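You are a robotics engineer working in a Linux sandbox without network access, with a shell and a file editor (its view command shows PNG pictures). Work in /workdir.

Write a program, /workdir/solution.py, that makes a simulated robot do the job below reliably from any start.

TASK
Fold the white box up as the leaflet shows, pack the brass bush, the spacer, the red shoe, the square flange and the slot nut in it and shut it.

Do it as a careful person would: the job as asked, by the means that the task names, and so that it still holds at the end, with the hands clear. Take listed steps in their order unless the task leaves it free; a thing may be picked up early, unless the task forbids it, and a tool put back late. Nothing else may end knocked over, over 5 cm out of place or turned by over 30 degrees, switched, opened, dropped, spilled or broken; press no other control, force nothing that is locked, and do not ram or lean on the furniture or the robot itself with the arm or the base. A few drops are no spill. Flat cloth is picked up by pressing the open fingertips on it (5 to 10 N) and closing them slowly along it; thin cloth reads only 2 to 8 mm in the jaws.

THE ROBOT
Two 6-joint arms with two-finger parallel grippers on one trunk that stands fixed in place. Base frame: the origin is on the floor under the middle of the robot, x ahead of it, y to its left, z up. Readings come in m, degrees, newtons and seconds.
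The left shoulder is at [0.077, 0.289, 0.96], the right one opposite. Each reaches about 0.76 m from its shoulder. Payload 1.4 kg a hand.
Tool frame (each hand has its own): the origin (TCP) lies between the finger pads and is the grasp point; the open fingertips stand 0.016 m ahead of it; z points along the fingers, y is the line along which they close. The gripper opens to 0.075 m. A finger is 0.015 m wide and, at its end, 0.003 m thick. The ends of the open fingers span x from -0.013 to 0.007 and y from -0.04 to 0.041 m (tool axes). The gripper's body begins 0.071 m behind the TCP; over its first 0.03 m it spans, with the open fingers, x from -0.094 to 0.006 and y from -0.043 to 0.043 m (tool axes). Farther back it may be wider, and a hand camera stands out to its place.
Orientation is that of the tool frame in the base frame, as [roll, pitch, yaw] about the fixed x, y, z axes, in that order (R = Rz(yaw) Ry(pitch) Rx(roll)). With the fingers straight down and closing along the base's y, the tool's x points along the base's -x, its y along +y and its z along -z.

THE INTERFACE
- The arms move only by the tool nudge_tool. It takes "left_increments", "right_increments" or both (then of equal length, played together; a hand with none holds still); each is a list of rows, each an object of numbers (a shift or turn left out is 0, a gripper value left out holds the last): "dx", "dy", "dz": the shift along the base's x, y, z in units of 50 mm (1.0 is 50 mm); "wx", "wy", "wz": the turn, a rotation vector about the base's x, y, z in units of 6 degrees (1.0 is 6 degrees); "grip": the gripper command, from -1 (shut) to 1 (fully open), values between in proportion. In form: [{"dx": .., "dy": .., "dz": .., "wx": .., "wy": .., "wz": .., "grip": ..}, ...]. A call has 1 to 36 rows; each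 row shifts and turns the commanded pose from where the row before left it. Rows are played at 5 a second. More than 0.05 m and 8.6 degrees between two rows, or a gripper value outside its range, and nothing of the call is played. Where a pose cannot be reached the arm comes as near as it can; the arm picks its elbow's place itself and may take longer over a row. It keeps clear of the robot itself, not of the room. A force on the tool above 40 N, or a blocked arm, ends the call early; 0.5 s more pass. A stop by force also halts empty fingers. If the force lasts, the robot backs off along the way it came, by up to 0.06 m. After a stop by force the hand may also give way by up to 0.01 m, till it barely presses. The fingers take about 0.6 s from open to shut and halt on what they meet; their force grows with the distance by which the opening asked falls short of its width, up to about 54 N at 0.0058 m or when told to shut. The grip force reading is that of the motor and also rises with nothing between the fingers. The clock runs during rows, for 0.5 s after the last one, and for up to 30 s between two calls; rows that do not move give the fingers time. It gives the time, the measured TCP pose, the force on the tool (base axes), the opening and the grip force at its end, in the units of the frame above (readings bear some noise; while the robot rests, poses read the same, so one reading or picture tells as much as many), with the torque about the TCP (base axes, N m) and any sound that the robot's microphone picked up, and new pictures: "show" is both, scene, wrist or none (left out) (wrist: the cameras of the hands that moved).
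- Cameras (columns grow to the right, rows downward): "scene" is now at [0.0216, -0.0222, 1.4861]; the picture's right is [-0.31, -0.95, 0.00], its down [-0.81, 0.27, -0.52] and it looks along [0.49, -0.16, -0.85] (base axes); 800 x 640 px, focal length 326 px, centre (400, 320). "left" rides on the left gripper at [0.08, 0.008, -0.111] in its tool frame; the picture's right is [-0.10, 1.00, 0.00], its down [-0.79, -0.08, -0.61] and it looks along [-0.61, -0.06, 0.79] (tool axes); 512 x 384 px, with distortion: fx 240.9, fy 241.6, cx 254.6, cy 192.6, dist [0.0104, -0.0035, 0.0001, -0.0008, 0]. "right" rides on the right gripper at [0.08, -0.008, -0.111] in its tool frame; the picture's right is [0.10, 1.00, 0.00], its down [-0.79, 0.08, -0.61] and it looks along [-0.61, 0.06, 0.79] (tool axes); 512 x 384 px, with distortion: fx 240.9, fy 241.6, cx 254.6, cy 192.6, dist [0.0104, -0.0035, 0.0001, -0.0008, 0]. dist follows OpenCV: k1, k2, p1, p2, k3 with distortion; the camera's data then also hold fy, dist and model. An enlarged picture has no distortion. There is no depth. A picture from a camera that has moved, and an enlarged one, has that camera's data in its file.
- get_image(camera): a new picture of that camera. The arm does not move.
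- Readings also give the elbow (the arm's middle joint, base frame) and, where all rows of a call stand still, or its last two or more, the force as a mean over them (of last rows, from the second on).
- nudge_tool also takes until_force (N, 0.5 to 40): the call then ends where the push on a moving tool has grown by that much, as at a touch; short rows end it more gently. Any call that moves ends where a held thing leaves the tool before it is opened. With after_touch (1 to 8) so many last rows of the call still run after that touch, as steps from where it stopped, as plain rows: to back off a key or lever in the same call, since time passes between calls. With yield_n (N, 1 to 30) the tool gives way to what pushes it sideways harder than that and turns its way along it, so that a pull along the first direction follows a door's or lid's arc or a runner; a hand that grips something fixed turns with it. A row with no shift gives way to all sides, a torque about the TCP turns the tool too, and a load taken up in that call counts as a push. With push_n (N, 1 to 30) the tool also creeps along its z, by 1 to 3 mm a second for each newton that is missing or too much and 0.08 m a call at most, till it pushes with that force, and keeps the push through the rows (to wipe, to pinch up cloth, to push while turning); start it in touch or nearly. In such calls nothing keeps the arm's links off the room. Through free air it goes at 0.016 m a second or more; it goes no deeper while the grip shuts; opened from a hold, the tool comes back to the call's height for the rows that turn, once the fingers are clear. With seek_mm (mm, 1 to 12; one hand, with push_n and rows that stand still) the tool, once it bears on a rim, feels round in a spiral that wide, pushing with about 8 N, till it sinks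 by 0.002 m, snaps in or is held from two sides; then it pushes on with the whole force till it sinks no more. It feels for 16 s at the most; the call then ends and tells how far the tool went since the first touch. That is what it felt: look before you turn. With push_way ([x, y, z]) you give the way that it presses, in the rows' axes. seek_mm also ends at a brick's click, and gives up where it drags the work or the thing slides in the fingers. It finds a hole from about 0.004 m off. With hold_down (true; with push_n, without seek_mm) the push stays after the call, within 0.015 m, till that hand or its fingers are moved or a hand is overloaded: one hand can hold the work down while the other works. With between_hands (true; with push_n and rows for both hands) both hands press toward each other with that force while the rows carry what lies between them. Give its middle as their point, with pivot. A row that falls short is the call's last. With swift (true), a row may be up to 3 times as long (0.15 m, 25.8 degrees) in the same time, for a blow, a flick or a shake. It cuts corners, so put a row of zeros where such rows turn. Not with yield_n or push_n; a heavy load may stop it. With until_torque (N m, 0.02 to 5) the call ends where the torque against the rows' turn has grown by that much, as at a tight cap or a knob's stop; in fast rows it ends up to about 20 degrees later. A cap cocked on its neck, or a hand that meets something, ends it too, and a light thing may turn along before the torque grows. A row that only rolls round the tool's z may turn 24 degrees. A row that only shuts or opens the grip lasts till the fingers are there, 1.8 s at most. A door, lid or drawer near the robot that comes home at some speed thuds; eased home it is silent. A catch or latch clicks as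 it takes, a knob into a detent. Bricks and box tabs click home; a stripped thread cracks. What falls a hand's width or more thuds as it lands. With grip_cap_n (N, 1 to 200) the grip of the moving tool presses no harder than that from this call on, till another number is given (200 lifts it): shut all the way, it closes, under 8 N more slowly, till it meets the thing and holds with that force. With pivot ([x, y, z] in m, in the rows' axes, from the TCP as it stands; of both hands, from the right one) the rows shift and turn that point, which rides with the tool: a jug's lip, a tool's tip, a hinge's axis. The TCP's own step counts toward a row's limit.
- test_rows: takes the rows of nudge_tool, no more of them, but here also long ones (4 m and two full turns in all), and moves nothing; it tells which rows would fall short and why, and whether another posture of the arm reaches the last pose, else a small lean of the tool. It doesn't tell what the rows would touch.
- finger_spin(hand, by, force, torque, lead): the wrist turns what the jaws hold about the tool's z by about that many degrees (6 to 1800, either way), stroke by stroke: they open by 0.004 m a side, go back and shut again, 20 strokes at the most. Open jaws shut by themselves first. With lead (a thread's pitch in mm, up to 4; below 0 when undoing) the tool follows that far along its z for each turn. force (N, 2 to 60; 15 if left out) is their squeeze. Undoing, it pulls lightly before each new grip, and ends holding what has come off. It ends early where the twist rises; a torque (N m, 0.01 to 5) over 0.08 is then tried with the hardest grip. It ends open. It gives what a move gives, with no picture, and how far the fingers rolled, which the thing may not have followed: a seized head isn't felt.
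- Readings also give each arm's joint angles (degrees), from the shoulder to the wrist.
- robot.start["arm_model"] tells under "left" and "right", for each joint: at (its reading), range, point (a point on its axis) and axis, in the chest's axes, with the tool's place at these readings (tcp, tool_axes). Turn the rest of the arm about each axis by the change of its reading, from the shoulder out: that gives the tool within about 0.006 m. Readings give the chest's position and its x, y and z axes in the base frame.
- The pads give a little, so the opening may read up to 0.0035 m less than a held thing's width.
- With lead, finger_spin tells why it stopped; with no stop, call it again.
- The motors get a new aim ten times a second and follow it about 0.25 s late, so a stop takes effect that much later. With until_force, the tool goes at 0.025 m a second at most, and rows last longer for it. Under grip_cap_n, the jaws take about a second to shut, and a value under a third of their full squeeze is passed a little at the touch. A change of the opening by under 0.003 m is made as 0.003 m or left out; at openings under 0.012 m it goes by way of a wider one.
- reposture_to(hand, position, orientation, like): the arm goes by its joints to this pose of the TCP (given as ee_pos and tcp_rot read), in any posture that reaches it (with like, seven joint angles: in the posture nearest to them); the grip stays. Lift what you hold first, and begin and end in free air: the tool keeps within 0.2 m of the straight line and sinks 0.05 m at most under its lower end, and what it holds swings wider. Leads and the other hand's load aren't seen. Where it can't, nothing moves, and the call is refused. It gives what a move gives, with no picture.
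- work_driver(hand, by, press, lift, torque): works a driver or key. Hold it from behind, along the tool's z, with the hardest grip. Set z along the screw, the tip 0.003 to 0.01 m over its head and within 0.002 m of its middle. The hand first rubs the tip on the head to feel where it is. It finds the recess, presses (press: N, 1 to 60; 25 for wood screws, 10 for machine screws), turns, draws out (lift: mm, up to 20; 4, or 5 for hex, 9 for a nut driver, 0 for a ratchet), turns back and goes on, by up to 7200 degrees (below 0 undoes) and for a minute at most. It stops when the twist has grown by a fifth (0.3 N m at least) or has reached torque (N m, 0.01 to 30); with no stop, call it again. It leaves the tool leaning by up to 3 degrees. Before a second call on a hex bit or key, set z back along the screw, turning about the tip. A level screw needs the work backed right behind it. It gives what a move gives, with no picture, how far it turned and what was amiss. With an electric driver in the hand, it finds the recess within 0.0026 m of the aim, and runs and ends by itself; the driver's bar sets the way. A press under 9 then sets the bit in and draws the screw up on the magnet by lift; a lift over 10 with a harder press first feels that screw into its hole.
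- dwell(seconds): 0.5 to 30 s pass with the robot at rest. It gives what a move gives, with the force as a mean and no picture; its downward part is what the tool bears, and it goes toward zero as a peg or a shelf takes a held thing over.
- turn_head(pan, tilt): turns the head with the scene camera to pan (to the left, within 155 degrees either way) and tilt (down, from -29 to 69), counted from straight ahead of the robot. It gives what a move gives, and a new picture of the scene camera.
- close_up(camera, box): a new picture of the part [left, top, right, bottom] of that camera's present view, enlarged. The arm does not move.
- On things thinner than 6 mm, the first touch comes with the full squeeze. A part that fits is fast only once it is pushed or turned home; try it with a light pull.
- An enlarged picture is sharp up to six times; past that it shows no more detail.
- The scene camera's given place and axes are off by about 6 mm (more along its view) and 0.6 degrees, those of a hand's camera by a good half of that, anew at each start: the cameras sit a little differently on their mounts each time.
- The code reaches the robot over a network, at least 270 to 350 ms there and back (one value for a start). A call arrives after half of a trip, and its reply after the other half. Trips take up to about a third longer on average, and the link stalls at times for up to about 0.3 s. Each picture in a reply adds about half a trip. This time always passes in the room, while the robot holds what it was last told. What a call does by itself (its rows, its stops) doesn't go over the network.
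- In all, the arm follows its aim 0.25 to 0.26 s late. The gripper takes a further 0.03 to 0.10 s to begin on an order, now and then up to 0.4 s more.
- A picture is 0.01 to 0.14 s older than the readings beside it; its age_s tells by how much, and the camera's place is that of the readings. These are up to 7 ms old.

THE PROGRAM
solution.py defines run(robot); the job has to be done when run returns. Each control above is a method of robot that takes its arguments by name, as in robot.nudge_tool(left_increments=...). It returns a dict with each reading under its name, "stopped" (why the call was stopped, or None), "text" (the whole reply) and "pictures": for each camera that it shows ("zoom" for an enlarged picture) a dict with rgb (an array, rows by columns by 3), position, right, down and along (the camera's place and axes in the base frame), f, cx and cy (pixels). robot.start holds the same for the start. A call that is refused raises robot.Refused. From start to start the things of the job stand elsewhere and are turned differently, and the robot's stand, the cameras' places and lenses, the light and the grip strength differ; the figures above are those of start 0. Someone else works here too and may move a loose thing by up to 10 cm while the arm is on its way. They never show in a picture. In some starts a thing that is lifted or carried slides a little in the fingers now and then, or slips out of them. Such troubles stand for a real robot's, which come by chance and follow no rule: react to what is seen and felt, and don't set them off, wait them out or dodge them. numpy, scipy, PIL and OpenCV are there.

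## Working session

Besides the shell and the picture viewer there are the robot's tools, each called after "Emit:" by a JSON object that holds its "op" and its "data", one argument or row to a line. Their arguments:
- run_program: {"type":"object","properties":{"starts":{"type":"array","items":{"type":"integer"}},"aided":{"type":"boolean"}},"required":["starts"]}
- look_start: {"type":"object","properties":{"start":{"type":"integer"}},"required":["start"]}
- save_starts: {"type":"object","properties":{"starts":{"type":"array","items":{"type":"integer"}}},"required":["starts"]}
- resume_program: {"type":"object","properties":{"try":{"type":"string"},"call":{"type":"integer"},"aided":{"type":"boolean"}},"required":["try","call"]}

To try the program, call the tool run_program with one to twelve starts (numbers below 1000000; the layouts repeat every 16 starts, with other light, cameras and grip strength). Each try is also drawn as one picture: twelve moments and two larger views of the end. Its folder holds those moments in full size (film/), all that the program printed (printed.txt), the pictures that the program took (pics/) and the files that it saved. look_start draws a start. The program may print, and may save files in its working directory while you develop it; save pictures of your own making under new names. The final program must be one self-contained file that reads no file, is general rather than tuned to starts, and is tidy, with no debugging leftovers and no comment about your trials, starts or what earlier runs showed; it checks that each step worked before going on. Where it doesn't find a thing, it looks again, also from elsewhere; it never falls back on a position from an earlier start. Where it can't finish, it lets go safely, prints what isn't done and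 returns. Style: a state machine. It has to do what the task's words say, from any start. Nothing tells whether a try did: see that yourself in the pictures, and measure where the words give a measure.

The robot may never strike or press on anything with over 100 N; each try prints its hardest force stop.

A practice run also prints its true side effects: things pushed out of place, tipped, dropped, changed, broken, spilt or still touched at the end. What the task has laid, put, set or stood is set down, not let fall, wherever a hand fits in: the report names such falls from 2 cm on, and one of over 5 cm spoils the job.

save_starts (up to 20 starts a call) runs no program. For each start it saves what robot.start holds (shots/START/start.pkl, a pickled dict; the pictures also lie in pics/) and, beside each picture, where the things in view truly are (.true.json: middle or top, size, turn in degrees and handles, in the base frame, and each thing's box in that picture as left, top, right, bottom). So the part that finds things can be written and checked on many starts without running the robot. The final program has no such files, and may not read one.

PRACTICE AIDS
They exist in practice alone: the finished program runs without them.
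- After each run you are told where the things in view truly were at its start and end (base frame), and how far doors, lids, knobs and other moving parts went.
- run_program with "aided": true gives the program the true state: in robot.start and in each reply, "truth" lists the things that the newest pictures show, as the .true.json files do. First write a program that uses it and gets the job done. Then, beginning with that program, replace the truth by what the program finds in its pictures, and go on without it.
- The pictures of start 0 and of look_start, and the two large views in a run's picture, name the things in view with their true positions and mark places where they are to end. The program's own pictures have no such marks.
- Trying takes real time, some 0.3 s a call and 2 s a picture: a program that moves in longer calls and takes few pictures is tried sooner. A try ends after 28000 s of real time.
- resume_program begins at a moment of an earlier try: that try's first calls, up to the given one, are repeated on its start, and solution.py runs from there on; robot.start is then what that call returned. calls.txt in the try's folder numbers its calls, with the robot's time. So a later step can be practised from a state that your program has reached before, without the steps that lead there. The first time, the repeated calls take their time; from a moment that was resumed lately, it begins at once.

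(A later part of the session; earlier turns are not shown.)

```bash
cd /workdir/dev; cat src/f_job.py
```

```text
# ------------------------------------------------------------------------------------------ states

class Job(Hands):
    """The states of the job. Each does one step and returns the next state."""

    def survey(self):
        """Finds the blank, the free part of the table and the parts, and picks where to work."""
        for arm in self.arms:
            self.park(arm)
        self.find_blank()
        self.find_line()
        self.goal = Box(np.clip(0.41, self.edge + 0.088, self.edge + 0.18), min(-0.11, self.line - 0.26), 2, self.table)
        self.calibrate(self.right, [(x, y, 110, turn(Z, heading) @ ahead(lean)) for x, y, heading, lean in (
            (-60, -120, 0, 0), (-60, -60, 50, 15), (-90, -40, -30, 15))])
        level = self.box.R.T
        self.calibrate(self.left, [(x, y, 120, level @ turn(Z, heading) @ ahead(lean)) for x, y, heading, lean in (
            (-30, 260, -80, 10), (-90, 190, -45, 20), (-20, 180, -70, 35), (-130, 150, -15, 25))])
        return self.inspect

    def inspect(self):
        """Looks at the box and the parts with the arms out of the way, and picks the step that is due."""
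        for arm in self.arms:
            self.park(arm)
        self.locate()
        bent = self.box.angles
        self.latched = self.latched and bent["front"] > 70
        if not self.latched:
            self.find_parts()
            if self.in_the_way():
                return self.make_room
            if self.off_place(1 if bent["far"] < 25 else 1.6):
                return self.place_blank
            steps = ((self.measured, self.measure),
                     (all(self.is_set(side, 6) for side in SIDES), self.fold_sides),
                     (min(bent["far front ear"], bent["near front ear"]) > 65, self.fold_front_ears),
                     (self.is_set("top"), self.crease_inner),
                     (bent["front"] > 7, self.raise_front),
                     (False, self.roll_front))
        elif self.box.slope("back") > 166 and min(bent[name] for name in LID_FLAPS) > 65:
            return None if self.pressed and self.box.slope("back") > 174 else self.press_lid
        elif self.box.slope("back") > 60:
            return self.shut
        else:
            self.find_parts()
            steps = ((not self.off_place(1.6), self.place_blank),
                     (min(bent["far back ear"], bent["near back ear"]) > 76, self.fold_back_ears),
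                     (all(self.is_set(name, 3) for name in LID_FLAPS), self.fold_lid_flaps),
                     (False, self.pack))
        return next(state for done, state in steps if not done)

    def in_the_way(self):
        return sorted((name for name, spot in self.parts.items() if spot.p[1] < self.goal.origin[1] + 0.232),
                      key=lambda name: -self.parts[name].p[1])

    def make_room(self):
        """Sets a part aside that stands where the blank is to be folded."""
        rows = np.arange(self.goal.origin[1] + 0.245, self.line - 0.01, 0.075)[:2]
        places = [vec(x, y, self.table) for y in rows for x in self.edge + 0.036 + 0.012 * np.arange(26)]
        places.sort(key=lambda place: abs(place[0] - 0.42) + place[1])
        if not any(self.set_aside(name, places) for name in self.in_the_way()):
            raise Setback(f"no hand can move the {self.in_the_way()[0]} aside")
        return self.inspect

    def place_blank(self):
        """Drags the blank to where both arms reach it, or turns it there about a pinned point."""
        pivot = vec(0, 60 if self.box.angles["front"] < 45 else 15, 0)
        shift, spin = self.goal.place(pivot) - self.box.place(pivot), self.goal.yaw - self.box.yaw
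        if np.linalg.norm(shift) > 0.02 or abs(spin) < 3:
            self.drag(pivot, shift, 0)
        else:
            self.hold(self.left, *pivot[:2], 4)
            self.drag(pivot, 0 * shift, spin)
            self.rise(self.left, 80)
        return self.inspect

    def measure(self):
        """Learns the errors of both arms in the postures in which they will work."""
        right, left = (functools.partial(self.inward, arm) for arm in (self.right, self.left))
        self.calibrate(self.right, [
            (0, -230, 90, right(0)), (-90, -200, 80, tilt(-X, 10) @ right(5)), (-90, -60, 110, right(20)),
            (90, -60, 110, tilt(X, 12) @ right(25)), (0, -270, 90, tilt(Y, 15) @ ahead(15))])
        self.calibrate(self.left, [
            (-40, 140, 110, tilt(-Y, 10) @ ahead(15)), (-90, 130, 100, left(10)), (0, 100, 110, left(25)),
            (90, 110, 110, tilt(X, 20) @ left(25)), (0, 80, 100, tilt(-Y, 35) @ ahead(15)),
            (-60, 40, 100, turn(Z, 40) @ left(25)), (0, 150, 80, ahead(25))])
        self.measured = True
        return self.inspect

    def fold_sides(self):
        """Curls both sides up, then presses them flat, so that they spring back to upright."""
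        arm = self.right
        for side in SIDES:
            self.bend(arm, side, self.curl, [self.inward(arm, lean) for lean in (10, 20, 0)],
                      lambda: self.box.angles[side] > 58)
        self.park(arm)
        self.hold(self.left, 0, 66)
        for side in SIDES:
            self.bend(arm, side, self.sweep, [self.inward(arm, lean) for lean in (28, 20, 38)], lambda: self.is_set(side))
        self.rise(self.left, 80)
        return self.inspect

    def fold_front_ears(self):
        self.hold(self.right, 0, -60)
        for side in SIDES:
            if self.box.angles[side + " front ear"] < 70:
                self.fold_ear(self.left, side, "front", 152)
        self.rise(self.right, 80)
        return self.inspect

    def crease_inner(self):
        """Curls the edge of the inner wall off the table, and by it folds the inner wall over onto the front wall."""
        arm, least = self.left, min(self.box.slope("top") + 3, 10)
        self.hold(self.right, 0, -66)
        R = self.bend(arm, "top", self.curl, [ahead(lean) for lean in (15, 22, 30, 38)], lambda: self.box.slope("top") > least)
        self.sweep(arm, FLAPS["top"], R, self.box.slope("top") + self.box.angles["front"])
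        self.rise(self.right, 80)
        self.expect(front=12, top=68, inner=8)
        return self.inspect

    def raise_front(self):
        """Lifts the front wall by the inner wall, so that a finger can get under it."""
        def way(option, front, gap, clear=0, pull=0):
            base, share = option
            lean = min(self.box.slope("top"), 74) - 90 + share * front
            R = tilt(Y, lean) @ base
            foot = PANELS["front"].hinge + WALL * (cos(front) * Y + sin(front) * Z)
            return self.box.way(foot + (28 + clear) * (cos(lean) * Z - sin(lean) * Y), R, fingertip(R),
                                pull * (cos(front) * Z - sin(front) * Y), gap)

        arm = self.left
        self.hold(self.right, 0, -32)
        options = [(ahead(lean), share) for share in (0.8, 0.6, 0.4) for lean in (18, 26, 34)]
        option = self.posture(arm, options, lambda option: [way(option, 0, 40, 60), way(option, 0, 40), way(option, 48, 40)])
        self.approach(arm, way(option, 0, 40, 60))
        self.move(arm, [way(option, 0, 40), way(option, 0, 0)], rest=4, grip_cap_n=20)
        self.move(arm, [way(option, front, None, pull=2) for front in (10, 20, 30, 40, 48)], rest=2)
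        self.move(arm, [way(option, 35, None), way(option, 22, None)] + [way(option, 22, 40)] * 3
                  + [way(option, 22, 40, 45)], grip_cap_n=200)
        self.rise(arm, 25)
        self.rise(self.right, 80)
        self.expect(front=20)
        return self.inspect

    def roll_front(self):
        """Pushes the front wall up, rolls the inner wall down over the ears and squeezes its tabs into the slots."""
        def way(base, y, height, gap, push=4, slant=45, down=0, jaws=None):
            R = tilt(-Y, slant) @ base
            return self.box.way(vec(0, y, height), R, fingertip(R, gap / 2), -push * Y - down * Z, gap if jaws is None else jaws)

        arm = self.left
        self.hold(self.right, 0, -60)
        base = self.posture(arm, [ahead(lean) for lean in (10, 18, 26, 34)], lambda R: [
            way(R, 130, 3, OPEN), way(R, 81, 38, OPEN), way(R, 83, 5, 10, slant=0), way(R, 83, 80, 30, slant=0)])
        self.approach(arm, way(base, 150, 75, OPEN, 0))
        self.move(arm, [way(base, y, height, OPEN, push) for y, height, push in (
            (146, 12, 0), (143, 1, 0), (127, 1, 1), (118, 5, 4), (110, 16, 4), (102, 26, 4), (92, 32, 4), (81, 35, 4))],
            step=15, rest=2)
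        if self.box.local(arm.finger(OPEN / 2))[1] > 102:
            raise Setback("the front wall has not come up")
        self.move(arm, [way(base, 82, 35, gap, 3) for gap in (66, 58, 50, 43)])
        self.move(arm, [way(base, 83, height, gap, 3, slant, down) for slant, gap, height, down in (
            (33, 39, 31, 1), (20, 36, 26, 3), (10, 33, 22, 6), (0, 30, 17, 10))], swing=5)
        self.move(arm, [way(base, 83, 17, gap, 1, 0, 7) for gap in (26, 26, 25)])
        heard = self.clicks
        for cap in (6, 4, 8):
            self.move(arm, [way(base, 84, 13, 24, 0, 0)] * 2 + [way(base, 83, 14, 10, 0, -2, jaws=0)], rest=4, grip_cap_n=200)
            self.move(arm, [way(base, 83, 11, 10, 0, 0, 8, jaws=0)], rest=5, grip_cap_n=cap)
            if self.clicks > heard:
                break
        else:
            raise Setback("the tabs have not clicked home")
        self.latched = True
        self.expect(front=90, top=85, inner=94, far=90, near=90, **{side + " front ear": 90 for side in SIDES})
        self.move(arm, [way(base, 90, 25, 24, 0, 0)], grip_cap_n=200)
        self.rise(arm, 80)
        self.rise(self.right, 80)
        return self.inspect

    def fold_back_ears(self):
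        self.clamp()
        for side in SIDES:
            if self.box.angles[side + " back ear"] < 80:
                self.fold_ear(self.right, side, "back", 156)
        self.unclamp()
        return self.inspect

    def fold_lid_flaps(self):
        """Sets the wings so far in that they enter by themselves; the tuck keeps its spring, which holds the lid."""
        name = next(name for name in LID_FLAPS if not self.is_set(name))
        options = [ahead(lean) for lean in (10, 18, 26)] if name == "tuck" else [
            self.inward(self.right, lean) for lean in (0, 10, -10)]
        self.bend(self.right, name, self.curl, options, lambda: self.is_set(name))
        return self.inspect

    def pack(self):
        """Lays one more part in the box. One that no hand can bring to its place is first fetched nearer."""
        def fetch(name):
            return min(np.linalg.norm(self.parts[name].p - place) for place in relay) > 0.02 and self.set_aside(name, relay)

        def astray(name):
            return np.linalg.norm(self.box.local(self.parts[name].p)[:2] - PARTS[name].slot) > 10

        relay = [self.box.place(vec(x, y, 0)) for y in (160, 200) for x in (-20, 30, -50)]
        for name in PARTS:
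            if name in self.unsettled or not self.packed(name):
                if self.lay_in(name, 7) or not self.packed(name, slack=12) and fetch(name) or self.lay_in(name, 130):
                    return self.inspect
        if all(self.packed(name, slack=9) for name in PARTS):
            return self.shut
        if any(self.lay_in(name, 7) for name in filter(self.packed, PARTS) if astray(name)):
            return self.inspect
        raise Setback("no hand can bring the remaining parts into the box")

    def shut(self):
        """Takes the lid over until the wings are in, and holds it there with one right finger, the other behind the box.

        Until the lid is nearly down it is pushed far from its crease, where the box does not slide away.
        """
        arm, light, self.pressed = self.right, self.box.slope("back") < 100, False
        if light:
            self.clamp()
        if self.box.slope("back") < 18:
            self.lift_lid()
        rest = min(self.box.slope("back"), 140)
        R, flat = self.posture(arm, [[tilt(Y, slant) @ ahead(lean) for slant in (34, 16)] for lean in (10, 0, 20, 30)],
                               lambda option: [self.on_lid(option[0], swing, 118) for swing in (rest, 89, 157)]
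                               + [self.on_lid(option[1], 157, 62, OPEN)])
        start = self.on_lid(R, rest, 118, away=30)
        self.travel(arm, arm.above(start, 70))
        self.move(arm, [start] + [self.on_lid(R, swing, 118, push=int(swing > 90)) for swing in np.arange(rest, 101, 6)],
                  step=15, rest=1)
        if light:
            self.unclamp()
        self.move(arm, [self.on_lid(R, swing, 118, push=1) for swing in np.arange(157, max(rest, 100), -5)[::-1]], step=15)
        self.move(arm, [self.on_lid(flat, 157, 62, gap, 2) for gap in (0, 15, 30, 45, 60, OPEN, OPEN)], step=10, rest=2)
        self.expect(back=90, lid=63, **{side + " back ear": 90 for side in SIDES})
        self.locate()
        self.move(arm, [self.on_lid(R, 155, 66, OPEN, 2)], step=10, swing=4, rest=2)
        self.locate()
        return self.tuck_in

    def lift_lid(self):
        """Lifts the lid by its far wing, so that a finger can get under it."""
        def way(R, angle, gap, height=0):
            along, up = sin(angle) * Z - cos(angle) * Y, cos(angle) * Z + sin(angle) * Y
            return self.box.way(PANELS["back"].hinge + 79 * X + 150 * along + 22 * up + height * Z, R, vec(0, 0, 8), gap=gap)

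        arm, first = self.right, self.box.angles["back"]
        options = [tilt(X, tip) @ self.inward(arm, lean) for tip in (5, 10) for lean in (10, 0, 20)]
        R = self.posture(arm, options, lambda R: [way(R, 0, 30), way(R, 0, 30, 70), way(R, 65, 30), way(R, 65, 30, 50)])
        self.approach(arm, way(R, first, 30, 70))
        self.move(arm, [way(R, first, 30)] * 2 + [way(R, first, 0)], rest=5, grip_cap_n=8)
        self.move(arm, [way(R, angle, None) for angle in np.arange(first + 5, 70, 6)], step=15, rest=1)
        self.move(arm, [way(R, angle, None) for angle in range(60, 30, -6)] + [way(R, 32, 30)] * 3, step=15, grip_cap_n=200)
        self.rise(arm, 90)
        self.park(arm)
        self.expect(back=18, lid=6)
        self.locate()

    def tuck_in(self):
        """The left fingers fold the tuck down by its edge and guide it in, while the right hand presses the lid."""
        def guide(R, y, z, push=0):
            return self.box.way(vec(0, y, z), R, fingertip(R, -3), -push * Y, 0)

        def straddle(swing, push, backing):
            return self.on_lid(tilt(Y, 0.8 * (155 - swing)) @ base, swing, 67 + 0.15 * (swing - 155), OPEN, push, 0, backing)

        arm, swing, base = self.left, np.clip(self.box.slope("back"), 146, 160), self.box.R.T @ self.right.aim.R
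        crease = PANELS["back"].hinge + WALL * Z + LID * turn(-X, swing) @ -Y
        slopes = np.linspace(swing + self.box.angles["tuck"], 275, 7)
        path = [crease + FLAPS["tuck"].length * turn(-X, slope) @ -Y - 13 * Z for slope in slopes]
        R = self.posture(arm, [tilt(-Y, 25) @ ahead(lean) for lean in (18, 26, 34)],
                         lambda R: [guide(R, 120, 110), guide(R, 60, 55)])
        self.travel(arm, guide(R, path[0][1] + 25, path[0][2]))
        self.move(arm, [guide(R, y, z, push) for (_, y, z), push in zip(path, np.linspace(0, 3, 7))], step=8, rest=2,
                  along=[straddle(swing + 3, push, push - 1) for push in np.linspace(2, 3.5, 7)])
        self.move(arm, [guide(R, y, z, 3) for y, z in ((58, 64), (61, 60), (64, 59), (69, 59))], step=8, rest=2,
                  along=[straddle(swing, 6, 2.5) for swing in (163, 167, 171, 174)])
        self.move(arm, [guide(R, 78, 60), guide(R, 95, 66)], along=[straddle(174, 4, 1), straddle(175, 4, 0)])
        self.move(self.right, [straddle(180, 5, 0)], rest=3)
        self.rise(self.right, 60)
        self.rise(arm, 60)
        self.expect(back=88, lid=92, tuck=88)
        return self.inspect

    def press_lid(self):
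        """Presses the lid down until it is level with the front wall, on which the other finger comes to stand."""
        def way(R, height, push=0):
            return self.box.way(vec(0, 76, height), R, fingertip(R, 15), -push * Z, 30)

        arm, top = self.left, WALL + CARD
        R = self.posture(arm, [tilt(Y, 3) @ ahead(lean) for lean in (18, 26, 34)], lambda R: [way(R, top), way(R, top + 55)])
        self.travel(arm, way(R, top + 55), grip_cap_n=200)
        self.move(arm, [way(R, top + height) for height in (24, 16, 8, 4, 0, -3)] + [way(R, top - 1, 10)], rest=4)
        self.pressed = self.box.local(arm.finger(15))[2] < top + 6
        self.rise(arm, 55)
        if not self.pressed:
            raise Setback("the lid does not go down")
        self.expect(back=88, lid=92)
        return self.inspect

    def recover(self):
        self.let_go()
        return self.inspect if self.goal else self.survey

    def give_up(self):
        """Lets go, takes the hands clear and tells what is not done."""
        for step in (self.let_go, *(functools.partial(self.park, arm) for arm in self.arms)):
            with contextlib.suppress(*TROUBLES):
                step()
        folding = [] if self.latched else ["folding the box up"]
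        packing = [f"packing the {name}" for name in PARTS if folding or not self.packed(name, slack=9)]
        print("Not done:", ", ".join([*folding, *packing, "shutting the box"]))


# What a state may end with and still be tried again: a setback, or a reckoning that an odd picture has upset.
TROUBLES = Setback, ArithmeticError, LookupError, ValueError, cv2.error

# How often a state may be entered before the job is given up; 8 times if it is not named.
PATIENCE = {"inspect": 100, "recover": 24, "make_room": 16, "pack": 24, "place_blank": 12, "fold_lid_flaps": 12}


def run(robot):
    job, visits = Job(robot), Counter()
    state = job.survey
    while state:
        visits[state.__name__] += 1
        if visits[state.__name__] > PATIENCE.get(state.__name__, 8):
            state = job.give_up
        try:
            state = state()
        except TROUBLES as trouble:
            print(f"{state.__name__}: {trouble}")
            state = job.recover
```

```bash
cd /workdir/dev; cat src/b_box.py src/d_cell.py src/d_eyes.py
```

```text
# --------------------------------------------------------------------------------------------- box

CARD, WALL, LID = 2.8, 49.3, 153.1
Panel = namedtuple("Panel", "parent hinge out outline")


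def make_panels():
    """The flat blank: each panel's parent, a point of its crease, the way it sticks out, its outline."""
    def both(half):
        return half + [(-x, y) for x, y in half[::-1]]

    panels = {
        "floor": (None, (0, 0), Y, both([(86.5, -81.5), (86.5, 81.5)])),
        "front": ("floor", (0, 81.5), Y, both([(87, 81.5), (87, 130.7)])),
        "top": ("front", (0, 130.7), Y, both([(83.4, 130.7), (83.4, 137.4)])),
        "inner": ("top", (0, 137.4), Y,
                  both([(83.4, 137.4), (81.2, 183.7), (65, 183.7), (63, 186.6), (31, 186.6), (29, 183.7)])),
        "back": ("floor", (0, -81.5), -Y, both([(86.5, -130.9), (86.5, -81.5)])),
        "lid": ("back", (0, -130.9), -Y, both([(82.5, -284), (82.5, -130.9)])),
        "tuck": ("lid", (0, -284), -Y, both([(65.4, -323), (76.4, -284)]))}
    for sign, side in ((1, "far"), (-1, "near")):
        for name, parent, (hinge_x, hinge_y), out, outline in (
                (side, "floor", (86.5, 0), sign * X, [(86.5, -78.5), (135.7, -78.5), (135.7, 78.5), (86.5, 78.5)]),
                (side + " front ear", side, (86.5, 78.5), Y,
                 [(89.7, 78.5), (133.7, 78.5), (133.7, 117.5), (124.3, 137.6), (89.7, 137.6)]),
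                (side + " back ear", side, (86.5, -78.5), -Y,
                 [(89.7, -135), (124.3, -135), (133.7, -114.5), (133.7, -78.5), (89.7, -78.5)]),
                (side + " wing", "lid", (82.5, -215), sign * X,
                 [(82.5, -136.5), (82.5, -277), (122.6, -261), (122.6, -181), (114, -165), (106, -153),
                  (98, -145), (90, -139.5)])):
            panels[name] = (parent, (sign * hinge_x, hinge_y), out, [(sign * x, y) for x, y in outline][::sign])
    return {name: Panel(parent, vec(*hinge, CARD / 2), out, np.array(outline, "f4"))
            for name, (parent, hinge, out, outline) in panels.items()}


def make_rim(step=3):
    """Points on the panels' outlines: panel number, place, outward normal and whether the card is cut there."""
    rim = []
    for number, outline in [*enumerate(panel.outline for panel in PANELS.values()), *((0, slot) for slot in SLOTS)]:
        for a, b in zip(outline, np.roll(outline, -1, 0)):
            count = int(np.linalg.norm(b - a) / step)
            normal = unit(b - a)[::-1] * (1, -1)
            for k in range(count):
                point = a + (b - a) * (k + 0.5) / count
                beyond = tuple(map(float, point + 0.6 * normal))
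                cut = any(outline is slot for slot in SLOTS) or all(
                    cv2.pointPolygonTest(panel.outline, beyond, False) < 0 for panel in PANELS.values())
                rim.append((number, *point, *normal, cut))
    rim = np.array(rim)
    flat = np.zeros((len(rim), 1))
    return rim[:, 0].astype(int), np.c_[rim[:, 1:3], flat + CARD / 2], np.c_[rim[:, 3:5], flat], rim[:, 5] > 0


def make_chart():
    """The number of the panel at each millimetre of the flat blank, 255 beside it."""
    chart = np.full((700, 700), 255, "u1")
    for number, outline in [*enumerate(panel.outline for panel in PANELS.values()), *((255, slot) for slot in SLOTS)]:
        cv2.fillPoly(chart, [((outline + 350) * 16).astype("i4")], number, shift=4)
    return chart


PANELS = make_panels()
SLOTS = [np.array([(x - 18, 72.4), (x - 18, 76.7), (x + 18, 76.7), (x + 18, 72.4)], "f4") for x in (47, -47)]
RIM_PANEL, RIM_POINT, RIM_NORMAL, RIM_CUT = make_rim()
CHART = make_chart()


def hangs_on(name, hinge):
    return name == hinge or name is not None and hangs_on(PANELS[name].parent, hinge)


CARRIED = np.array([[hangs_on(name, hinge) for hinge in PANELS] for name in PANELS])

# How a flap is bent: where on its crease, the way it sticks out, its length, how far behind the crease a finger may
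# stand, the pull that keeps this finger there, the angle and force of the last press, and the angle to be kept.
Flap = namedtuple("Flap", "hinge out length room brace peak press enough heave", defaults=(0,))
SIDES, LID_FLAPS = ("far", "near"), ("far wing", "near wing", "tuck")
FLAPS = {"top": Flap(PANELS["top"].hinge, Y, 53, 44, 4, 154, 6, 56, 34),
         "tuck": Flap(PANELS["tuck"].hinge, -Y, 39, 49, 1, 122, 0, 46),
         **{side: Flap(PANELS[side].hinge - 50 * Y, PANELS[side].out, WALL, 59, 4, 165, 19, 80) for side in SIDES},
         **{wing: Flap(PANELS[wing].hinge - 5 * Y, PANELS[wing].out, 40.1, 50, 1, 174, 14, 94)
            for wing in ("far wing", "near wing")}}


def set_after(peak):
    """The angle that a crease keeps after it was bent this far."""
    return 0.6 * max(peak - 15, 0)


class Box:
    """Where the box stands and how far each crease is bent."""

    def __init__(self, x, y, yaw, table, angles=None):
        self.origin, self.yaw, self.R = vec(x, y, table), yaw, turn(Z, yaw)
        self.angles = dict(angles or dict.fromkeys(PANELS, 0.0))

    def changed(self, shift=(0, 0, 0), **angles):
        return Box(*(self.origin[:2] + shift[:2]), self.yaw + shift[2], self.origin[2], {**self.angles, **angles})

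    def moved(self, pivot, shift, spin):
        """The box shifted and turned about one of its points."""
        turned = self.changed((0, 0, spin))
        return turned.changed((*(self.place(pivot) + shift - turned.place(pivot))[:2], 0))

    def slope(self, name):
        """How far a flap is bent; the top counts as one with the inner wall, and the back with the lid."""
        return self.angles[name] + self.angles[{"top": "inner", "back": "lid"}.get(name, "floor")]

    def place(self, point):
        return self.origin + point @ self.R.T / 1000

    def local(self, p):
        return 1000 * (p - self.origin) @ self.R

    def way(self, point, R, tip, force=np.zeros(3), gap=None):
        """The way that puts a point of the tool (tip) on a point of the box and exerts a force there."""
        R, force = self.R @ R, self.R @ force
        lever = R @ tip / 1000
        return Way(self.place(point) - lever, R, gap, np.r_[force, np.cross(lever, force)])

    def frames(self):
        """For each panel the turn and shift from the flat blank to its present place in the box frame."""
        frames = {None: (np.eye(3), np.zeros(3))}
        for name, panel in PANELS.items():
            R, t = frames[panel.parent]
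            bend = tilt(panel.out, self.angles[name])
            frames[name] = R @ bend, R @ (panel.hinge - bend @ panel.hinge) + t
        return tuple(np.array(part) for part in zip(*(frames[name] for name in PANELS)))

    def edges(self):
        """The rim points in the box frame."""
        R, t = (part[RIM_PANEL] for part in self.frames)
        return np.einsum("nij,nj->ni", R, RIM_POINT) + t

    def covers(self, eye, targets):
        """For rays from the eye to targets (box frame), the share of the way at which they first meet card."""
        R, t = self.frames
        start, along = (eye - t)[:, None] @ R, (targets - eye) @ R
        share = (CARD / 2 * (1 + np.sign(start[..., 2] - CARD / 2)) - start[..., 2]) / (along[..., 2] + 1e-9)
        column, row = (np.clip(start[..., k] + share * along[..., k] + 350.5, 0, 699).astype(int) for k in (0, 1))
        return np.where((CHART[row, column] == np.arange(len(R))[:, None]) & (share > 0), share, np.inf).min(0)


# ------------------------------------------------------------------------------------------- parts

class Part(namedtuple("Part", "round tiers bore colour tolerance slot")):
    """Whether it is round, its length and width at some heights, its bore (all mm), its tint and its place in the box."""

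    @property
    def length(self):
        return self.tiers[0][0]

    def span(self, across):
        return self.tiers[0][0 if across else 1]

    def rings(self, yaw):
        """Points (mm) round each tier, and the level directions out of them."""
        ring = CIRCLE if self.round else CIRCLE / np.abs(CIRCLE).max(1, keepdims=True)
        rings = np.array([ring * (length / 2, width / 2, 0) + height * Z for length, width, height in self.tiers])
        return rings @ turn(Z, yaw).T, (ring if self.round else np.trunc(ring)) @ turn(Z, yaw).T

    def silhouette(self, yaw, sight):
        """Points (mm) at which the part's colour is seen to end along a line of sight, and the directions out of it."""
        rings, out = self.rings(yaw)
        points = rings[dot(rings - sight * rings[..., 2:] / sight[2], out)[..., 0].argmax(0), np.arange(len(out))]
        if self.bore:
            return np.vstack([points, CIRCLE[::2] * self.bore / 2 + self.tiers[-1][2] * Z]), np.vstack([out, -CIRCLE[::2]])
        return points, out


CIRCLE = np.array([(cos(angle), sin(angle), 0) for angle in np.arange(5.625, 360, 11.25)])
PARTS = {
    "brass bush": Part(True, [(38, 38, 0), (38, 38, 3), (28, 28, 20)], 0, (0.04, -0.4, -0.65), (0.08, 0.17, 0.45), (-44, -31)),
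    "spacer": Part(True, [(42, 42, 0), (42, 42, 17)], 0, (-0.48, 0.62, -0.75), (0.17, 0.2, 0.7), (44, -31)),
    "red shoe": Part(False, [(52, 26, 0), (52, 26, 18)], 0, (0.95, 0.05, -0.85), (0.2, 0.2, 0.6), (-38, 31)),
    "square flange": Part(False, [(46, 46, 16)], 26, (-0.15, 0.31, 0.14), (0.06, 0.08, 0.5), (40, 29)),
    "slot nut": Part(False, [(32, 30, 0), (32, 30, 8), (32, 18, 20)], 0, (-0.13, 0.26, -1.6), (0.15, 0.25, 0.35), (-1, -33))}

# The room kept for the other job's things, from the yellow line's front end; the taller ones stand farther back.
NEIGHBOURS = np.vstack([corners((depth - 0.02, depth, depth + 0.02), np.arange(start, 0.3, 0.02), np.arange(top, 0, -0.02))
                        for depth, start, top in ((0.09, 0.095, 0.025), (0.21, 0.045, 0.045), (0.31, 0.045, 0.125))])

# The middle of a part's foot and the heading of its length.
Spot = namedtuple("Spot", "p yaw")


def crown(name, spot):
    """Points round the tiers of a part."""
    return spot.p + np.vstack(PARTS[name].rings(spot.yaw)[0]) / 1000


def grip(place, heading, lean, gap):
    """The way at which the fingers stand on both sides of a part's foot."""
    R = turn(Z, heading) @ ahead(lean)
    middle = R @ vec(0, 0, 8)
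    return Way(place + vec(-middle[0], -middle[1], 4.5 - R[2] @ fingertip(R)) / 1000, R, gap)


# ------------------------------------------------------------------------------------------ motion

class Cell:
    """The robot: moves along ways and pictures with corrected cameras."""

    def __init__(self, robot):
        self.robot = robot
        self.left, self.right = Arm("left", robot.start), Arm("right", robot.start)
        self.arms = self.left, self.right
        self.scene = robot.start["pictures"]["scene"]
        self.scene_error = np.zeros(6)
        self.clicks = 0
        self.table = self.edge = self.line = None

    def other(self, arm):
        return self.right if arm is self.left else self.left

    def call(self, control, **arguments):
        try:
            reply = getattr(self.robot, control)(**arguments)
        except self.robot.Refused as refusal:
            raise Setback(f"{control} was refused: {refusal}") from None
        self.clicks += str(reply.get("heard")).count("click")
        if "left_ee_pos" in reply:
            for arm in self.arms:
                arm.update(reply)
        return reply

    def plan(self, courses, step, swing):
        """Commands that take the arms through their ways on straight lines, step (mm) or swing (degrees) at a time."""
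        commands, joints = [], {arm: arm.q for arm in courses}
        for number in range(len(next(iter(courses.values())))):
            legs = {arm: ([arm.aim, *ways][number], ways[number]) for arm, ways in courses.items()}
            count = int(0.98 + max(max(0.5, 1000 * np.linalg.norm(goal.p - start.p) / step,
                                       np.degrees(np.linalg.norm(log_rot(goal.R @ start.R.T))) / swing,
                                       np.linalg.norm((goal.load - start.load)[:3]) / 5) for start, goal in legs.values()))
            for share in np.arange(1, count + 1) / count:
                commands.append({})
                for arm, (start, goal) in legs.items():
                    order, joints[arm], room = arm.order(between(start, goal, share), joints[arm])
                    if room < 0:
                        raise Setback(f"the {arm.name} arm cannot reach far enough")
                    commands[-1][arm] = Way(*order, goal.gap)
        return commands

    def play(self, commands, holding=False, **options):
        """Sends commands as rows. Card that springs out of the jaws ends a call; the rest is then sent anew."""
        while commands:
            last = {arm: Way(*arm.command) for arm in commands[0]}
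            rows, owners = {arm: [] for arm in last}, []
            for number, command in enumerate(commands[:30]):
                deltas = {arm: np.r_[(way.p - last[arm].p) / 0.05, np.degrees(log_rot(way.R @ last[arm].R.T)) / 6]
                          for arm, way in command.items()}
                parts = int(1.02 + max(max(np.linalg.norm(delta[:3]), np.linalg.norm(delta[3:]) / 1.4)
                                       for delta in deltas.values()))
                if len(owners) + parts > 36:
                    break
                for arm, way in command.items():
                    row = dict(zip(("dx", "dy", "dz", "wx", "wy", "wz"), map(float, deltas[arm] / parts)))
                    if way.gap is not None:
                        row["grip"] = float(np.clip(2 * way.gap / OPEN - 1, -1, 1))
                    rows[arm] += [row] * parts
                owners, last = owners + [number] * parts, command
            resting = {arm: (arm.read, arm.command) for arm in self.arms if arm not in rows}
            reply = self.call("nudge_tool", **{arm.name + "_increments": rows[arm] for arm in rows}, **options)
            trouble = reply["stopped"] or "".join(re.findall(r".*(?:reach|commanded pose).*", reply["text"]))
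            if not trouble:
                for arm, way in last.items():
                    arm.command = way[:2]
                commands = commands[owners[-1] + 1:]
                continue
            for arm in rows:
                arm.yield_command()
            for holder, (read, pressing) in resting.items():
                holder.command = read
                self.play([{holder: Way(*pressing)}] * 2)
            self.left.adrift = self.right.adrift = True
            row = re.search(r"row (\d+).*left the tool", trouble)
            if not row:
                raise Setback(f"a move was stopped ({trouble})")
            if holding:
                raise Slip("what the jaws held has slipped out")
            commands = commands[owners[int(row[1]) - 1]:]

    def anchor(self, arm):
        """A stop leaves the commanded pose known only roughly; this sets it anew, in free air."""
        p, R = arm.command
        self.call("reposture_to", hand=arm.name, position=p.tolist(), like=np.insert(arm.q, 2, 0).tolist(),
                  orientation=Rotation.from_matrix(R).as_euler("xyz", degrees=True).tolist())
        arm.adrift = False

    def move(self, arm, ways, step=30, swing=7, rest=0, along=None, **options):
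        """Takes an arm through ways, and the other arm at the same time through the ways given as along."""
        courses = {arm: ways, self.other(arm): along} if along else {arm: ways}
        commands = self.plan(courses, step, swing)
        try:
            self.play(commands + commands[-1:] * rest, **options)
        except Setback as trouble:
            if "force" in str(trouble) and any(way.load[2] < -10 for way in ways):
                arm.vigour = max(0.85 * arm.vigour, 0.6)
            raise
        for moved, course in courses.items():
            moved.aim = course[-1]._replace(gap=None)
            if not moved.aim.load.any() and np.linalg.norm(moved.read[0] - moved.command[0]) > 0.04:
                moved.yield_command()
                moved.adrift = True
                raise Setback(f"the {moved.name} hand has not followed its command")

    def travel(self, arm, goal, **options):
        """Swings the joints evenly to a way in free air, high over what stands beyond the yellow line."""
        def heights(way):
            points = way.p + np.vstack(hand_hulls(OPEN)) @ way.R.T / 1000
            beyond = self.line is not None and points[:, 1].max() > self.line + 0.01 and points[:, 0].max() > self.edge + 0.2
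            return points[:, 2].min(), self.table + 0.15 if beyond else 0

        _, end, room = arm.order(goal)
        if room < 0:
            raise Setback(f"the {arm.name} arm cannot reach far enough")
        begin, ways = arm.order(arm.aim, arm.q)[1], []
        count = int(np.abs(end - begin).max() / 8) + 1
        for share in np.arange(1, count) / count:
            q = begin + share * (end - begin)
            way = arm.way_at(q, goal.gap)
            low, needed = heights(way)
            dip = max((1 - share) * heights(arm.aim)[0] + share * heights(goal)[0], needed) - low
            raised = arm.above(way, 1000 * dip) if dip > 0.002 else way
            ways.append(raised if arm.order(raised, q)[2] > 0 else way)
        self.move(arm, [*ways, goal], step=40, swing=8, **options)
        if arm.adrift:
            self.anchor(arm)
        else:
            arm.trim = np.clip(arm.trim + 0.2 * (goal.p - arm.pose().p), -0.006, 0.006)

    def rise(self, arm, height):
        """Takes the load off, then lifts the hand by some millimetres."""
        eased = [arm.aim._replace(load=np.zeros(6))] * 2 if arm.aim.load.any() else []
        self.move(arm, [*eased, arm.above(arm.aim, height)])

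    def park(self, arm):
        """Swings the arm out to its side, where it hides nothing from the scene camera."""
        aside = Way(*arm.chain(vec(-45, 0, 95, 72, 90, 0))[:2])
        if np.linalg.norm(arm.aim.p - aside.p) > 0.03:
            self.travel(arm, aside)

    def hulls(self):
        """Convex pieces of both arms in the base frame."""
        cube, pieces = corners(*[(-0.045, 0.045)] * 3), []
        for arm in self.arms:
            hand, joints = arm.pose(), arm.chain(arm.q)[2]
            pieces += [hand.p + hull @ hand.R.T / 1000 for hull in hand_hulls(arm.gap)]
            pieces += [np.vstack([a + cube, b + cube]) for a, b in zip(joints[1:-1], joints[2:])]
        return pieces

    def hand_view(self, arm):
        camera = self.call("get_image", camera=arm.name)["pictures"][arm.name]
        own, hulls = 9 * self.arms.index(arm), self.hulls()
        return View(corrected(camera, arm.basis(arm.q) @ arm.errors, arm.read[0]),
                    hulls[own:own + 3] + hulls[9 - own:18 - own])

    def scene_view(self, middle=None, radius=0.0):
        """A new picture of the scene camera, or of its part round a point."""
        if middle is None:
            camera = self.call("get_image", camera="scene")["pictures"]["scene"]
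        else:
            half = self.scene["f"] * radius / np.linalg.norm(middle - self.scene["position"])
            u, v = project(self.scene, middle)
            window = [float(edge) for edge in (u - half, v - 0.8 * half, u + half, v + 0.8 * half)]
            camera = self.call("close_up", camera="scene", box=window)["pictures"]["zoom"]
        return View(corrected(camera, self.scene_error, self.scene["position"]), self.hulls())

    def face(self, point):
        """Turns the head to a point."""
        ray = point - self.scene["position"]
        pan, down = np.degrees([np.arctan2(ray[1], ray[0]), np.arctan2(-ray[2], np.hypot(*ray[:2]))])
        self.scene = self.call("turn_head", pan=float(pan), tilt=float(min(down, 69)))["pictures"]["scene"]


# ---------------------------------------------------------------------------------------- looking

TABLE = 0.74
FROM_AFAR = (32, 24, 16, 12, 8, 6, 4, 3, 2, 2)


def grid(xs, ys, z, step):
    return corners(np.arange(*xs, step), np.arange(*ys, step), [z])


class Eyes(Cell):
    """Keeps track of the box and the parts."""

    def __init__(self, robot):
        super().__init__(robot)
        self.box, self.parts = None, {}

    def expect(self, **angles):
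        self.box = self.box.changed(**angles)

    def box_view(self):
        return self.scene_view(self.box.place(-50 * Y), 0.32)

    def find_blank(self):
        """Finds the flat blank, and from its known shape the table's height and the scene camera's tilt."""
        self.scene_error = np.zeros(6)
        for side in (-0.08, -0.25, 0.1):
            self.face(vec(0.42, side, TABLE))
            self.box = self.scene_view().slide(Box(0.45, side - 0.08, 0, TABLE), 0.27, 45)
            view = self.box_view()
            fit = view.fit(view.slide(self.box, 0.03, 6), self.box.origin, vec(12, 12, 40, 12, 12, 20) / 1000, 1,
                           reaches=FROM_AFAR[2:])
            if match(fit.edges) > 0.7:
                break
        else:
            raise Setback("the flat blank is not in sight")
        eye = view.camera["position"]
        shift = corrected(view.camera, fit.correction, self.box.origin)["position"] - eye
        self.scene_error = np.r_[fit.correction[:2], 0, 0, 0, np.clip(shift[2], -0.018, 0.018)]
        self.table = TABLE - shift[2] + self.scene_error[5]
        self.box = Box(*(fit.box.origin - shift)[:2], fit.box.yaw, self.table)
        self.locate()

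    def find_line(self):
        """Finds the yellow line that ends this job's part of the table; it begins at the table's front edge."""
        view, xs, ys = self.scene_view(), np.arange(0.1, 0.7, 0.003), np.arange(0, 0.55, 0.003)
        uv = project(view.camera, corners(xs, ys, [self.table]).reshape(len(xs), len(ys), 3))
        yellow = (sample(view.tone[..., 1] - view.tone[..., 2], uv) > 0.6) & view.shows(uv)
        counts = np.convolve(yellow.sum(0), np.ones(7) / 7, "same")
        if counts.max() < 30:
            raise Setback("the yellow line is not in sight")
        column = counts.argmax()
        self.edge, self.line = xs[yellow[:, max(column - 3, 0):column + 4].any(1).argmax()], ys[column]

    def locate(self):
        """Finds the box and the angles of its creases with the scene camera; a lifted lid hides most of them."""
        bent = ["back"] if self.box.slope("back") > 15 else []
        suspect = ["tuck"] if bent else [name for name in BENDS if name not in SIDES or self.box.angles[name + " front ear"] < 45]
        for reach, flaps in ((0.03, (bent, suspect)), (0.16, ()), (0.03, (bent, suspect))):
            box, share = self.box_view().track(self.box, self.box.origin, vec(2, 2, 40, 8, 8, 1) / 1000, reach, *flaps)
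            if share > 0.75 or not flaps:
                self.box = box
            if share > 0.75 and flaps:
                return
        raise Setback("the box is not seen as it should be")

    def locate_by(self, arm, flap=None):
        """Finds the box, and the angle of a flap, with a hand's camera."""
        view, about = self.hand_view(arm), vec(*arm.finger()[:2], self.table)
        for reach in (0.024, 0.05):
            box, share = view.track(self.box, about, vec(12, 12, 40, 8, 8, 2) / 1000, reach, [flap] if flap else [])
            if share > 0.72:
                seen = {name: box.angles[name] for name in PANELS if flap and hangs_on(name, next(iter(BENDS[flap][0])))}
                self.box = Box(*box.origin[:2], box.yaw, self.table, {**self.box.angles, **seen})
                return
        raise Setback(f"the {arm.name} hand does not see the box as it should be")

    def check_hand(self, arm):
        """Learns an arm's errors from where its camera sees the box."""
        view, hand = self.hand_view(arm), arm.pose().p
        spread, slid = np.repeat([0.08, 0.02], 3) / min(1 + len(arm.lessons), 5), view.slide(self.box, 0.03, 9)
        guess = np.r_[0, 0, np.radians(self.box.yaw - slid.yaw), self.box.place(slid.local(hand)) - hand]
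        fit = max((view.fit(self.box, hand, spread, 1, start, reaches) for start in (0 * guess, guess)
                   for reaches in (FROM_AFAR, FROM_AFAR[3:])), key=lambda fit: merit(fit.edges))
        if match(fit.edges) > 0.72:
            weight = np.linalg.cholesky(np.linalg.inv(4 * fit.doubt + np.diag(np.repeat([0.002, 0.0007], 3) ** 2))).T
            arm.learn(weight @ arm.basis(arm.q), weight @ fit.correction)

    def outlooks(self):
        """Views of the work place: first from the head, then from the hands, which see behind the box's walls."""
        yield self.box_view()
        yield self.scene_view(vec(self.edge + 0.2, self.line - 0.13, self.table), 0.3)
        for arm, y in ((self.left, 100), (self.right, -150)):
            self.travel(arm, self.box.way(vec(40, y, 170), ahead(0), np.zeros(3), gap=OPEN), rest=2)
            view = self.hand_view(arm)
            self.park(arm)
            yield view

    def find_parts(self):
        places = grid((self.edge + 0.005, self.edge + 0.52), (self.line - 0.8, self.line + 0.13), self.table, 0.005)
        ground = grid((self.edge + 0.02, self.edge + 0.33), (self.line - 0.65, self.line), self.table, 0.01)
        found = dict.fromkeys(PARTS, (None, 0))
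        for number, view in enumerate(self.outlooks()):
            tint = view.tint(self.box, ground)
            for name in PARTS:
                if found[name][1] < (0.8 if number < 2 else 0.55):
                    found[name] = max(found[name], view.seek(name, tint, self.box, places), key=lambda option: option[1])
            worst = min(found, key=lambda name: found[name][1])
            if found[worst][1] > (0.55 if number else 0.8):
                break
        if found[worst][1] < 0.42:
            raise Setback(f"the {worst} is not in sight")
        self.parts = {name: spot for name, (spot, _) in found.items()}

    def find_part(self, name, arm):
        """Where the hand has to go for a part. What its camera cannot tell, the distance, is kept from the head's view."""
        view, before = self.hand_view(arm), self.parts[name].p
        ground = grid((max(before[0] - 0.1, self.edge), before[0] + 0.1), before[1] + vec(-0.1, 0.1), self.table, 0.01)
        places = grid(before[0] + vec(-0.04, 0.04), before[1] + vec(-0.04, 0.04), self.table, 0.005)
        spot, score = view.seek(name, view.tint(self.box, ground), self.box, places)
        if score < 0.4 or np.linalg.norm(spot.p - before) > 0.03:
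            raise Setback(f"the {name} is no longer in its place")
        ray = unit(spot.p - view.camera["position"])
        return Spot(spot.p - ray / ray[2] * np.clip((spot.p - before) @ ray * ray[2], -0.005, 0.005), spot.yaw)
```

```bash
cd /workdir/runs; ls -d 11[5-9]* 120*; for d in 11[5-9]_* 120_*; do if grep -q "== crease_inner" $d/log.txt 2>/dev/null; then echo "## $d"; awk '/== crease_inner/{f=1;next} /== raise_front|== recover/{f=0} f' $d/log.txt | grep -E "^[0-9]+ (by l|curl|sweep|locate)" | sed -E 's/\[[^]]*\]//g; s/ F +/ /; s/ +/ /g' | awk '{printf "%s | ", $0} END{print ""}' | cut -c1-900; fi; done
```

```text
115_start16
115_start17
115_start18
115_start19
115_start20
115_start21
115_start22
115_start23
116_start1
116_start7
117_start32
117_start38
117_start40
117_start41
118_start38
119_start38
120_start34
120_start35
120_start36
120_start37
## 116_start1
335 by l -1.3 box 0 |  | 338 curl:1129 l g74.2 ft18 box 0  | 339 curl:1137 l g66.6/11 ft19 box 0  | 340 curl:1149 l g59.8/8 ft21 box 0 inner=15 top=20  | 341 curl:1155 l g74.9 ft2 box 0 inner=0 top=4  | 343 by l -1.3 box 0 |  | 345 curl:1129 l g74.6 ft17 box 0  | 346 curl:1137 l g68.2/12 ft18 box 0  | 347 curl:1149 l g60.5/8 ft18 box 0 inner=17 top=24  | 348 curl:1155 l g74.9 ft5 box 0 inner=1 top=6  | 350 by l -1.3 box 0 |  | 351 sweep:1176 l g74.9 ft2 box 0  | 352 sweep:1177 l g74.9 ft4 box 0 inner=14 fF=91 nF=91 front=16 top=121 far=88 near=89 APART 18 | 353 sweep:1179 l g74.9 ft6 box 0 fF=92 nF=92 top=124 APART 18 | 354 sweep:1180 l g74.9 ft6 box 0 inner=4 top=66 front=13 nF=82 fF=81  | 359 locate -1.7 box 1 |  | 370 locate -1.9 box -0 |  | 374 by l -1.6 box -0 |  | 386 locate 3.0 box 0 |  | 393 by l 3.2 box -0 |  | 409 locate 2.8 box 0 |  | 413 by l 3.0 box 0 |  | 438 locate 2.7 box
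## 116_start7
218 by l 4.5 box -1 |  | 221 curl:1129 l g74.4 ft17 box -1  | 222 curl:1137 l g62.8/2 ft12 box -1  | 223 curl:1149 l g54.4/4 ft17 box -1 inner=15 top=23 fF=82  | 224 curl:1155 l g74.8 ft4 box -1 inner=-2 top=5 fF=80  | 226 by l 4.5 box -1 |  | 229 curl:1129 l g74.2 ft16 box -1  | 230 curl:1137 l g62.0/1 ft13 box -1  | 231 curl:1149 l g52.2/0 ft19 box -1 inner=13 top=29 fF=86 far=92  | 232 curl:1155 l g75.0 ft5 box -1 inner=-1 top=10 fF=80  | 234 by l 4.5 box -1 |  | 235 sweep:1176 l g75.0 ft1 box -1  | 236 sweep:1177 l g75.0 ft4 box -1 inner=10 fF=89 front=12 nF=89 top=126 far=88 APART 20 | 237 sweep:1179 l g75.0 ft5 box -1 fF=90 nF=90 top=128 APART 19 | 238 sweep:1180 l g75.0 ft5 box -1 inner=1 top=69 front=11 fF=80 nF=81  | 243 locate 4.2 box -0 |  | 250 by l 4.6 box -1 |  | 270 locate 3.9 box 0 |  | 274 by l 4.0 box 0 far=89 |  | 299 locate 3.7 box 0 |  | 306 curl:1129 r g74.2 ft23 bo
## 117_start32
257 by l -0.3 box 0 |  | 260 curl:1130 l g74.5 ft18 box 0  | 261 curl:1138 l g66.8/12 ft18 box 0  | 262 curl:1150 l g58.8/7 ft22 box 0 inner=19 top=21 nF=89 near=92  | 263 curl:1156 l g74.5 ft6 box 0 inner=3 top=4 nF=83 near=90  | 265 by l -0.3 box 0 |  | 266 sweep:1177 l g74.5 ft4 box 0  | 267 sweep:1178 l g74.5 ft5 box 0 inner=16 nF=90 fF=90 front=13 top=123  | 268 sweep:1180 l g74.9 ft3 box 0 inner=15 nF=92 fF=92 front=14 top=125 near=89  | 269 sweep:1181 l g74.5 ft5 box 0 inner=6 top=68 front=11 nF=83 fF=84  | 274 locate -0.7 box 1 |  | 281 by l -0.6 box 1 |  | 
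## 117_start38
271 by l 1.8 fF=81 |  | 274 curl:1130 l g74.5 ft17  | 275 curl:1138 l g64.7/4 ft18  | 276 curl:1150 l g58.9/6 ft20 inner=21 top=15  | 277 curl:1156 l g74.9 ft5 inner=4 top=1  | 279 by l 1.8 |  | 282 curl:1130 l g74.5 ft19  | 283 curl:1138 l g64.4/9 ft19  | 284 curl:1150 l g57.7/8 ft21 inner=25 top=16  | 285 curl:1156 l g74.9 ft5 inner=7 top=2  | 287 by l 1.8 |  | 288 sweep:1177 l g74.9 ft1  | 289 sweep:1178 l g74.9 ft2 inner=24 fF=90 nF=90 front=12 top=116 far=88  | 290 sweep:1180 l g74.9 ft5 inner=23 fF=91 nF=91 top=119  | 291 sweep:1181 l g74.9 ft6 inner=11 top=64 front=11 fF=81 nF=82  | 296 locate 1.3 |  | 303 by l 1.7 box -1 |  | 317 locate 1.1 |  | 328 locate 1.0 box 0 |  | 332 by l 0.8 box 0 |  | 357 locate 0.7 box 0 |  | 364 curl:1130 r g74.5 ft20 box 0  | 365 curl:1138 r g68.6/9 ft24 box 0  | 366 curl:1150 r g55.0/4 ft16 box -1 fW=54  | 367 curl:1156 r g74.9 ft4 box -1 fW=25  | 3
## 117_start40
198 by l 0.5 box 0 |  | 201 curl:1130 l g74.3 ft20 box 0  | 202 curl:1138 l g63.3/4 ft19 box 0  | 203 curl:1150 l g55.9/8 ft18 box 0 inner=23 top=19  | 204 curl:1156 l g75.0 ft6 box 0 inner=5 top=4  | 206 by l 0.5 box 0 |  | 207 sweep:1177 l g75.0 ft2 box 0  | 208 sweep:1178 l g75.0 ft2 box 0 inner=20 fF=91 nF=91 front=13 top=120  | 209 sweep:1180 l g75.0 ft6 box 0 fF=93 nF=93 top=123  | 210 sweep:1181 l g75.0 ft6 box 0 inner=9 top=66 front=12 nF=85 fF=81  | 215 locate 0.2 box 1 |  | 222 by l 0.3 box 1 |  | 240 locate -0.0 box 0 |  | 244 by l 0.1 box -0 |  | 269 locate -0.0 box 0 |  | 275 curl:1130 r g74.3 ft20 box -0  | 276 curl:1138 r g66.7/9 ft23 box 1  | 277 curl:1150 r g56.4/6 ft19 box -0 fW=51  | 278 curl:1156 r g75.0 ft1 box -0 fW=22  | 283 curl:1130 r g74.3 ft20 box 0  | 284 curl:1138 r g67.6/10 ft22 box 0  | 285 curl:1150 r g46.7/5 ft19 box 0 fW=89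  | 286 curl:1156 r g74.5 ft4 b
## 117_start41
245 by l 2.0 box -1 |  | 248 curl:1130 l g74.5 ft17 box -1  | 249 curl:1138 l g65.6/5 ft18 box -1  | 250 curl:1150 l g56.7/3 ft22 box -1 inner=17 top=19 nF=87 near=92  | 251 curl:1156 l g75.1 ft5 box -1 inner=2 top=3 nF=80 near=89  | 253 by l 2.0 box -1 |  | 256 curl:1130 l g74.5 ft16 box -1  | 257 curl:1138 l g62.6/3 ft16 box -1  | 258 curl:1150 l g52.7/0 ft25 box -1 inner=20 top=23 front=2 nF=84 near=92  | 259 curl:1156 l g74.5 ft6 box -1 inner=4 top=5 front=-0 nF=80 near=89  | 261 by l 2.0 box -1 |  | 262 sweep:1177 l g74.5 ft2 box -1  | 263 sweep:1178 l g74.8 ft4 box -1 inner=18 nF=93 fF=93 front=16 top=120 near=91  | 264 sweep:1180 l g74.8 ft6 box -1 nF=95 fF=94 top=123 far=84  | 265 sweep:1181 l g74.5 ft7 box -1 inner=8 top=66 front=13 nF=80 fF=82 near=89  | 270 locate 1.7 box -1 |  | 277 by l 1.9 box -1 |  | 295 locate 1.5 box -0 |  | 299 by l 1.5 box -0 |  | 324 locate 1.5 box -0
## 120_start35
249 by l 1.5 box -0 |  | 252 curl:1133 l g74.2 ft20  | 253 curl:1141 l g60.8/2 ft19  | 254 curl:1153 l g54.7/8 ft20 inner=19 top=18  | 255 curl:1159 l g74.9 ft3 inner=3 top=3 far=90  | 257 by l 1.4 |  | 260 curl:1133 l g74.5 ft19  | 261 curl:1141 l g61.2/3 ft18  | 262 curl:1153 l g54.7/5 ft19 inner=24 top=19  | 263 curl:1159 l g74.9 ft5 inner=6 top=4  | 265 by l 1.4 |  | 266 sweep:1180 l g74.9 ft3  | 267 sweep:1181 l g74.9 ft7 inner=23 fF=91 front=14 nF=91 top=117 far=89  | 268 sweep:1183 l g74.9 ft7 inner=22 top=118  | 269 sweep:1184 l g74.9 ft6 inner=10 top=63 front=13 fF=78 nF=83  | 274 locate 1.1 |  | 281 by l 1.5 |  | 301 locate 0.9 |  | 305 by l 1.0 |  | 330 locate 1.1 box -0 |  | 336 curl:1133 r g74.2 ft19 box -0  | 337 curl:1141 r g64.1/8 ft21 box -0  | 338 curl:1153 r g54.0/7 ft21 box -0 fW=52  | 339 curl:1159 r g74.9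 ft4 box -0 fW=23  | 344 curl:1133 r g74.5 ft19 box -0  | 345 
## 120_start36
294 by l -2.8 box -0 |  | 297 curl:1133 l g74.5 ft19 box -0  | 298 curl:1141 l g64.0/6 ft20 box -0  | 299 curl:1153 l g55.0/0 ft22 box -0 top=1 fF=85 far=87  | 300 curl:1159 l g75.0 ft5 box -0 fF=79 far=86  | 302 by l -2.8 box -0 |  | 305 curl:1133 l g74.5 ft20 box -0  | 306 curl:1141 l g65.5/7 ft20 box -0  | 307 curl:1153 l g57.5/9 ft23 box -0 inner=25 top=14 fF=82 far=87  | 308 curl:1159 l g74.7 ft6 box -0 inner=6 top=1 fF=79 far=86  | 310 by l -2.8 box -0 |  | 313 curl:1133 l g74.2 ft20 box -0  | 314 curl:1141 l g64.3/11 ft20 box -0  | 315 curl:1153 l g56.3/7 ft22 box -0 inner=34 top=15 fF=86 far=88  | 316 curl:1159 l g74.5 ft6 box -0 inner=11 top=1 fF=79 far=86  | 318 by l -2.7 box -0 |  | 319 sweep:1180 l g74.5 ft2 box -0  | 320 sweep:1181 l g74.7 ft5 box -0 inner=122 front=23 fF=86 nF=86 top=18 far=87  | 321 sweep:1183 l g74.7 ft6 box -0 inner=126 top=17  | 322 sweep:1184 l g74.5 f
## 120_start37
205 by l 8.3 box -0 |  | 208 curl:1133 l g74.2 ft20 box -0  | 209 curl:1141 l g62.8/2 ft16 box -0  | 211 curl:1153 l g53.2/0 ft2 box -1 top=4 inner=3 fF=83 STOP:row 8 (left hand): the held thing left the tool; the comman KEYS:{'stopped in row 8 (left hand)': 'the held thing left the tool; the commanded pose is now the measured one'}  | 212 curl:1159 l g74.7 ft5 box -1 fF=80  | 215 by l 8.2 box -1 |  | 218 curl:1133 l g74.2 ft17 box -1  | 219 curl:1141 l g62.5/8 ft17 box -1  | 221 curl:1153 l g52.5/0 ft2 box -1 top=6 inner=7 fF=84 STOP:row 8 (left hand): the held thing left the tool; the comman KEYS:{'stopped in row 8 (left hand)': 'the held thing left the tool; the commanded pose is now the measured one'}  | 222 curl:1159 l g75.0 ft5 box -1 fF=80  | 225 by l 7.8 box -1 |  | 226 sweep:1180 l g75.0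 ft3 box -1  | 227 sweep:1181 l g75.0 ft3 box -1 inner=22 fF=91 front=14 nF=91 top=117 far=87
```

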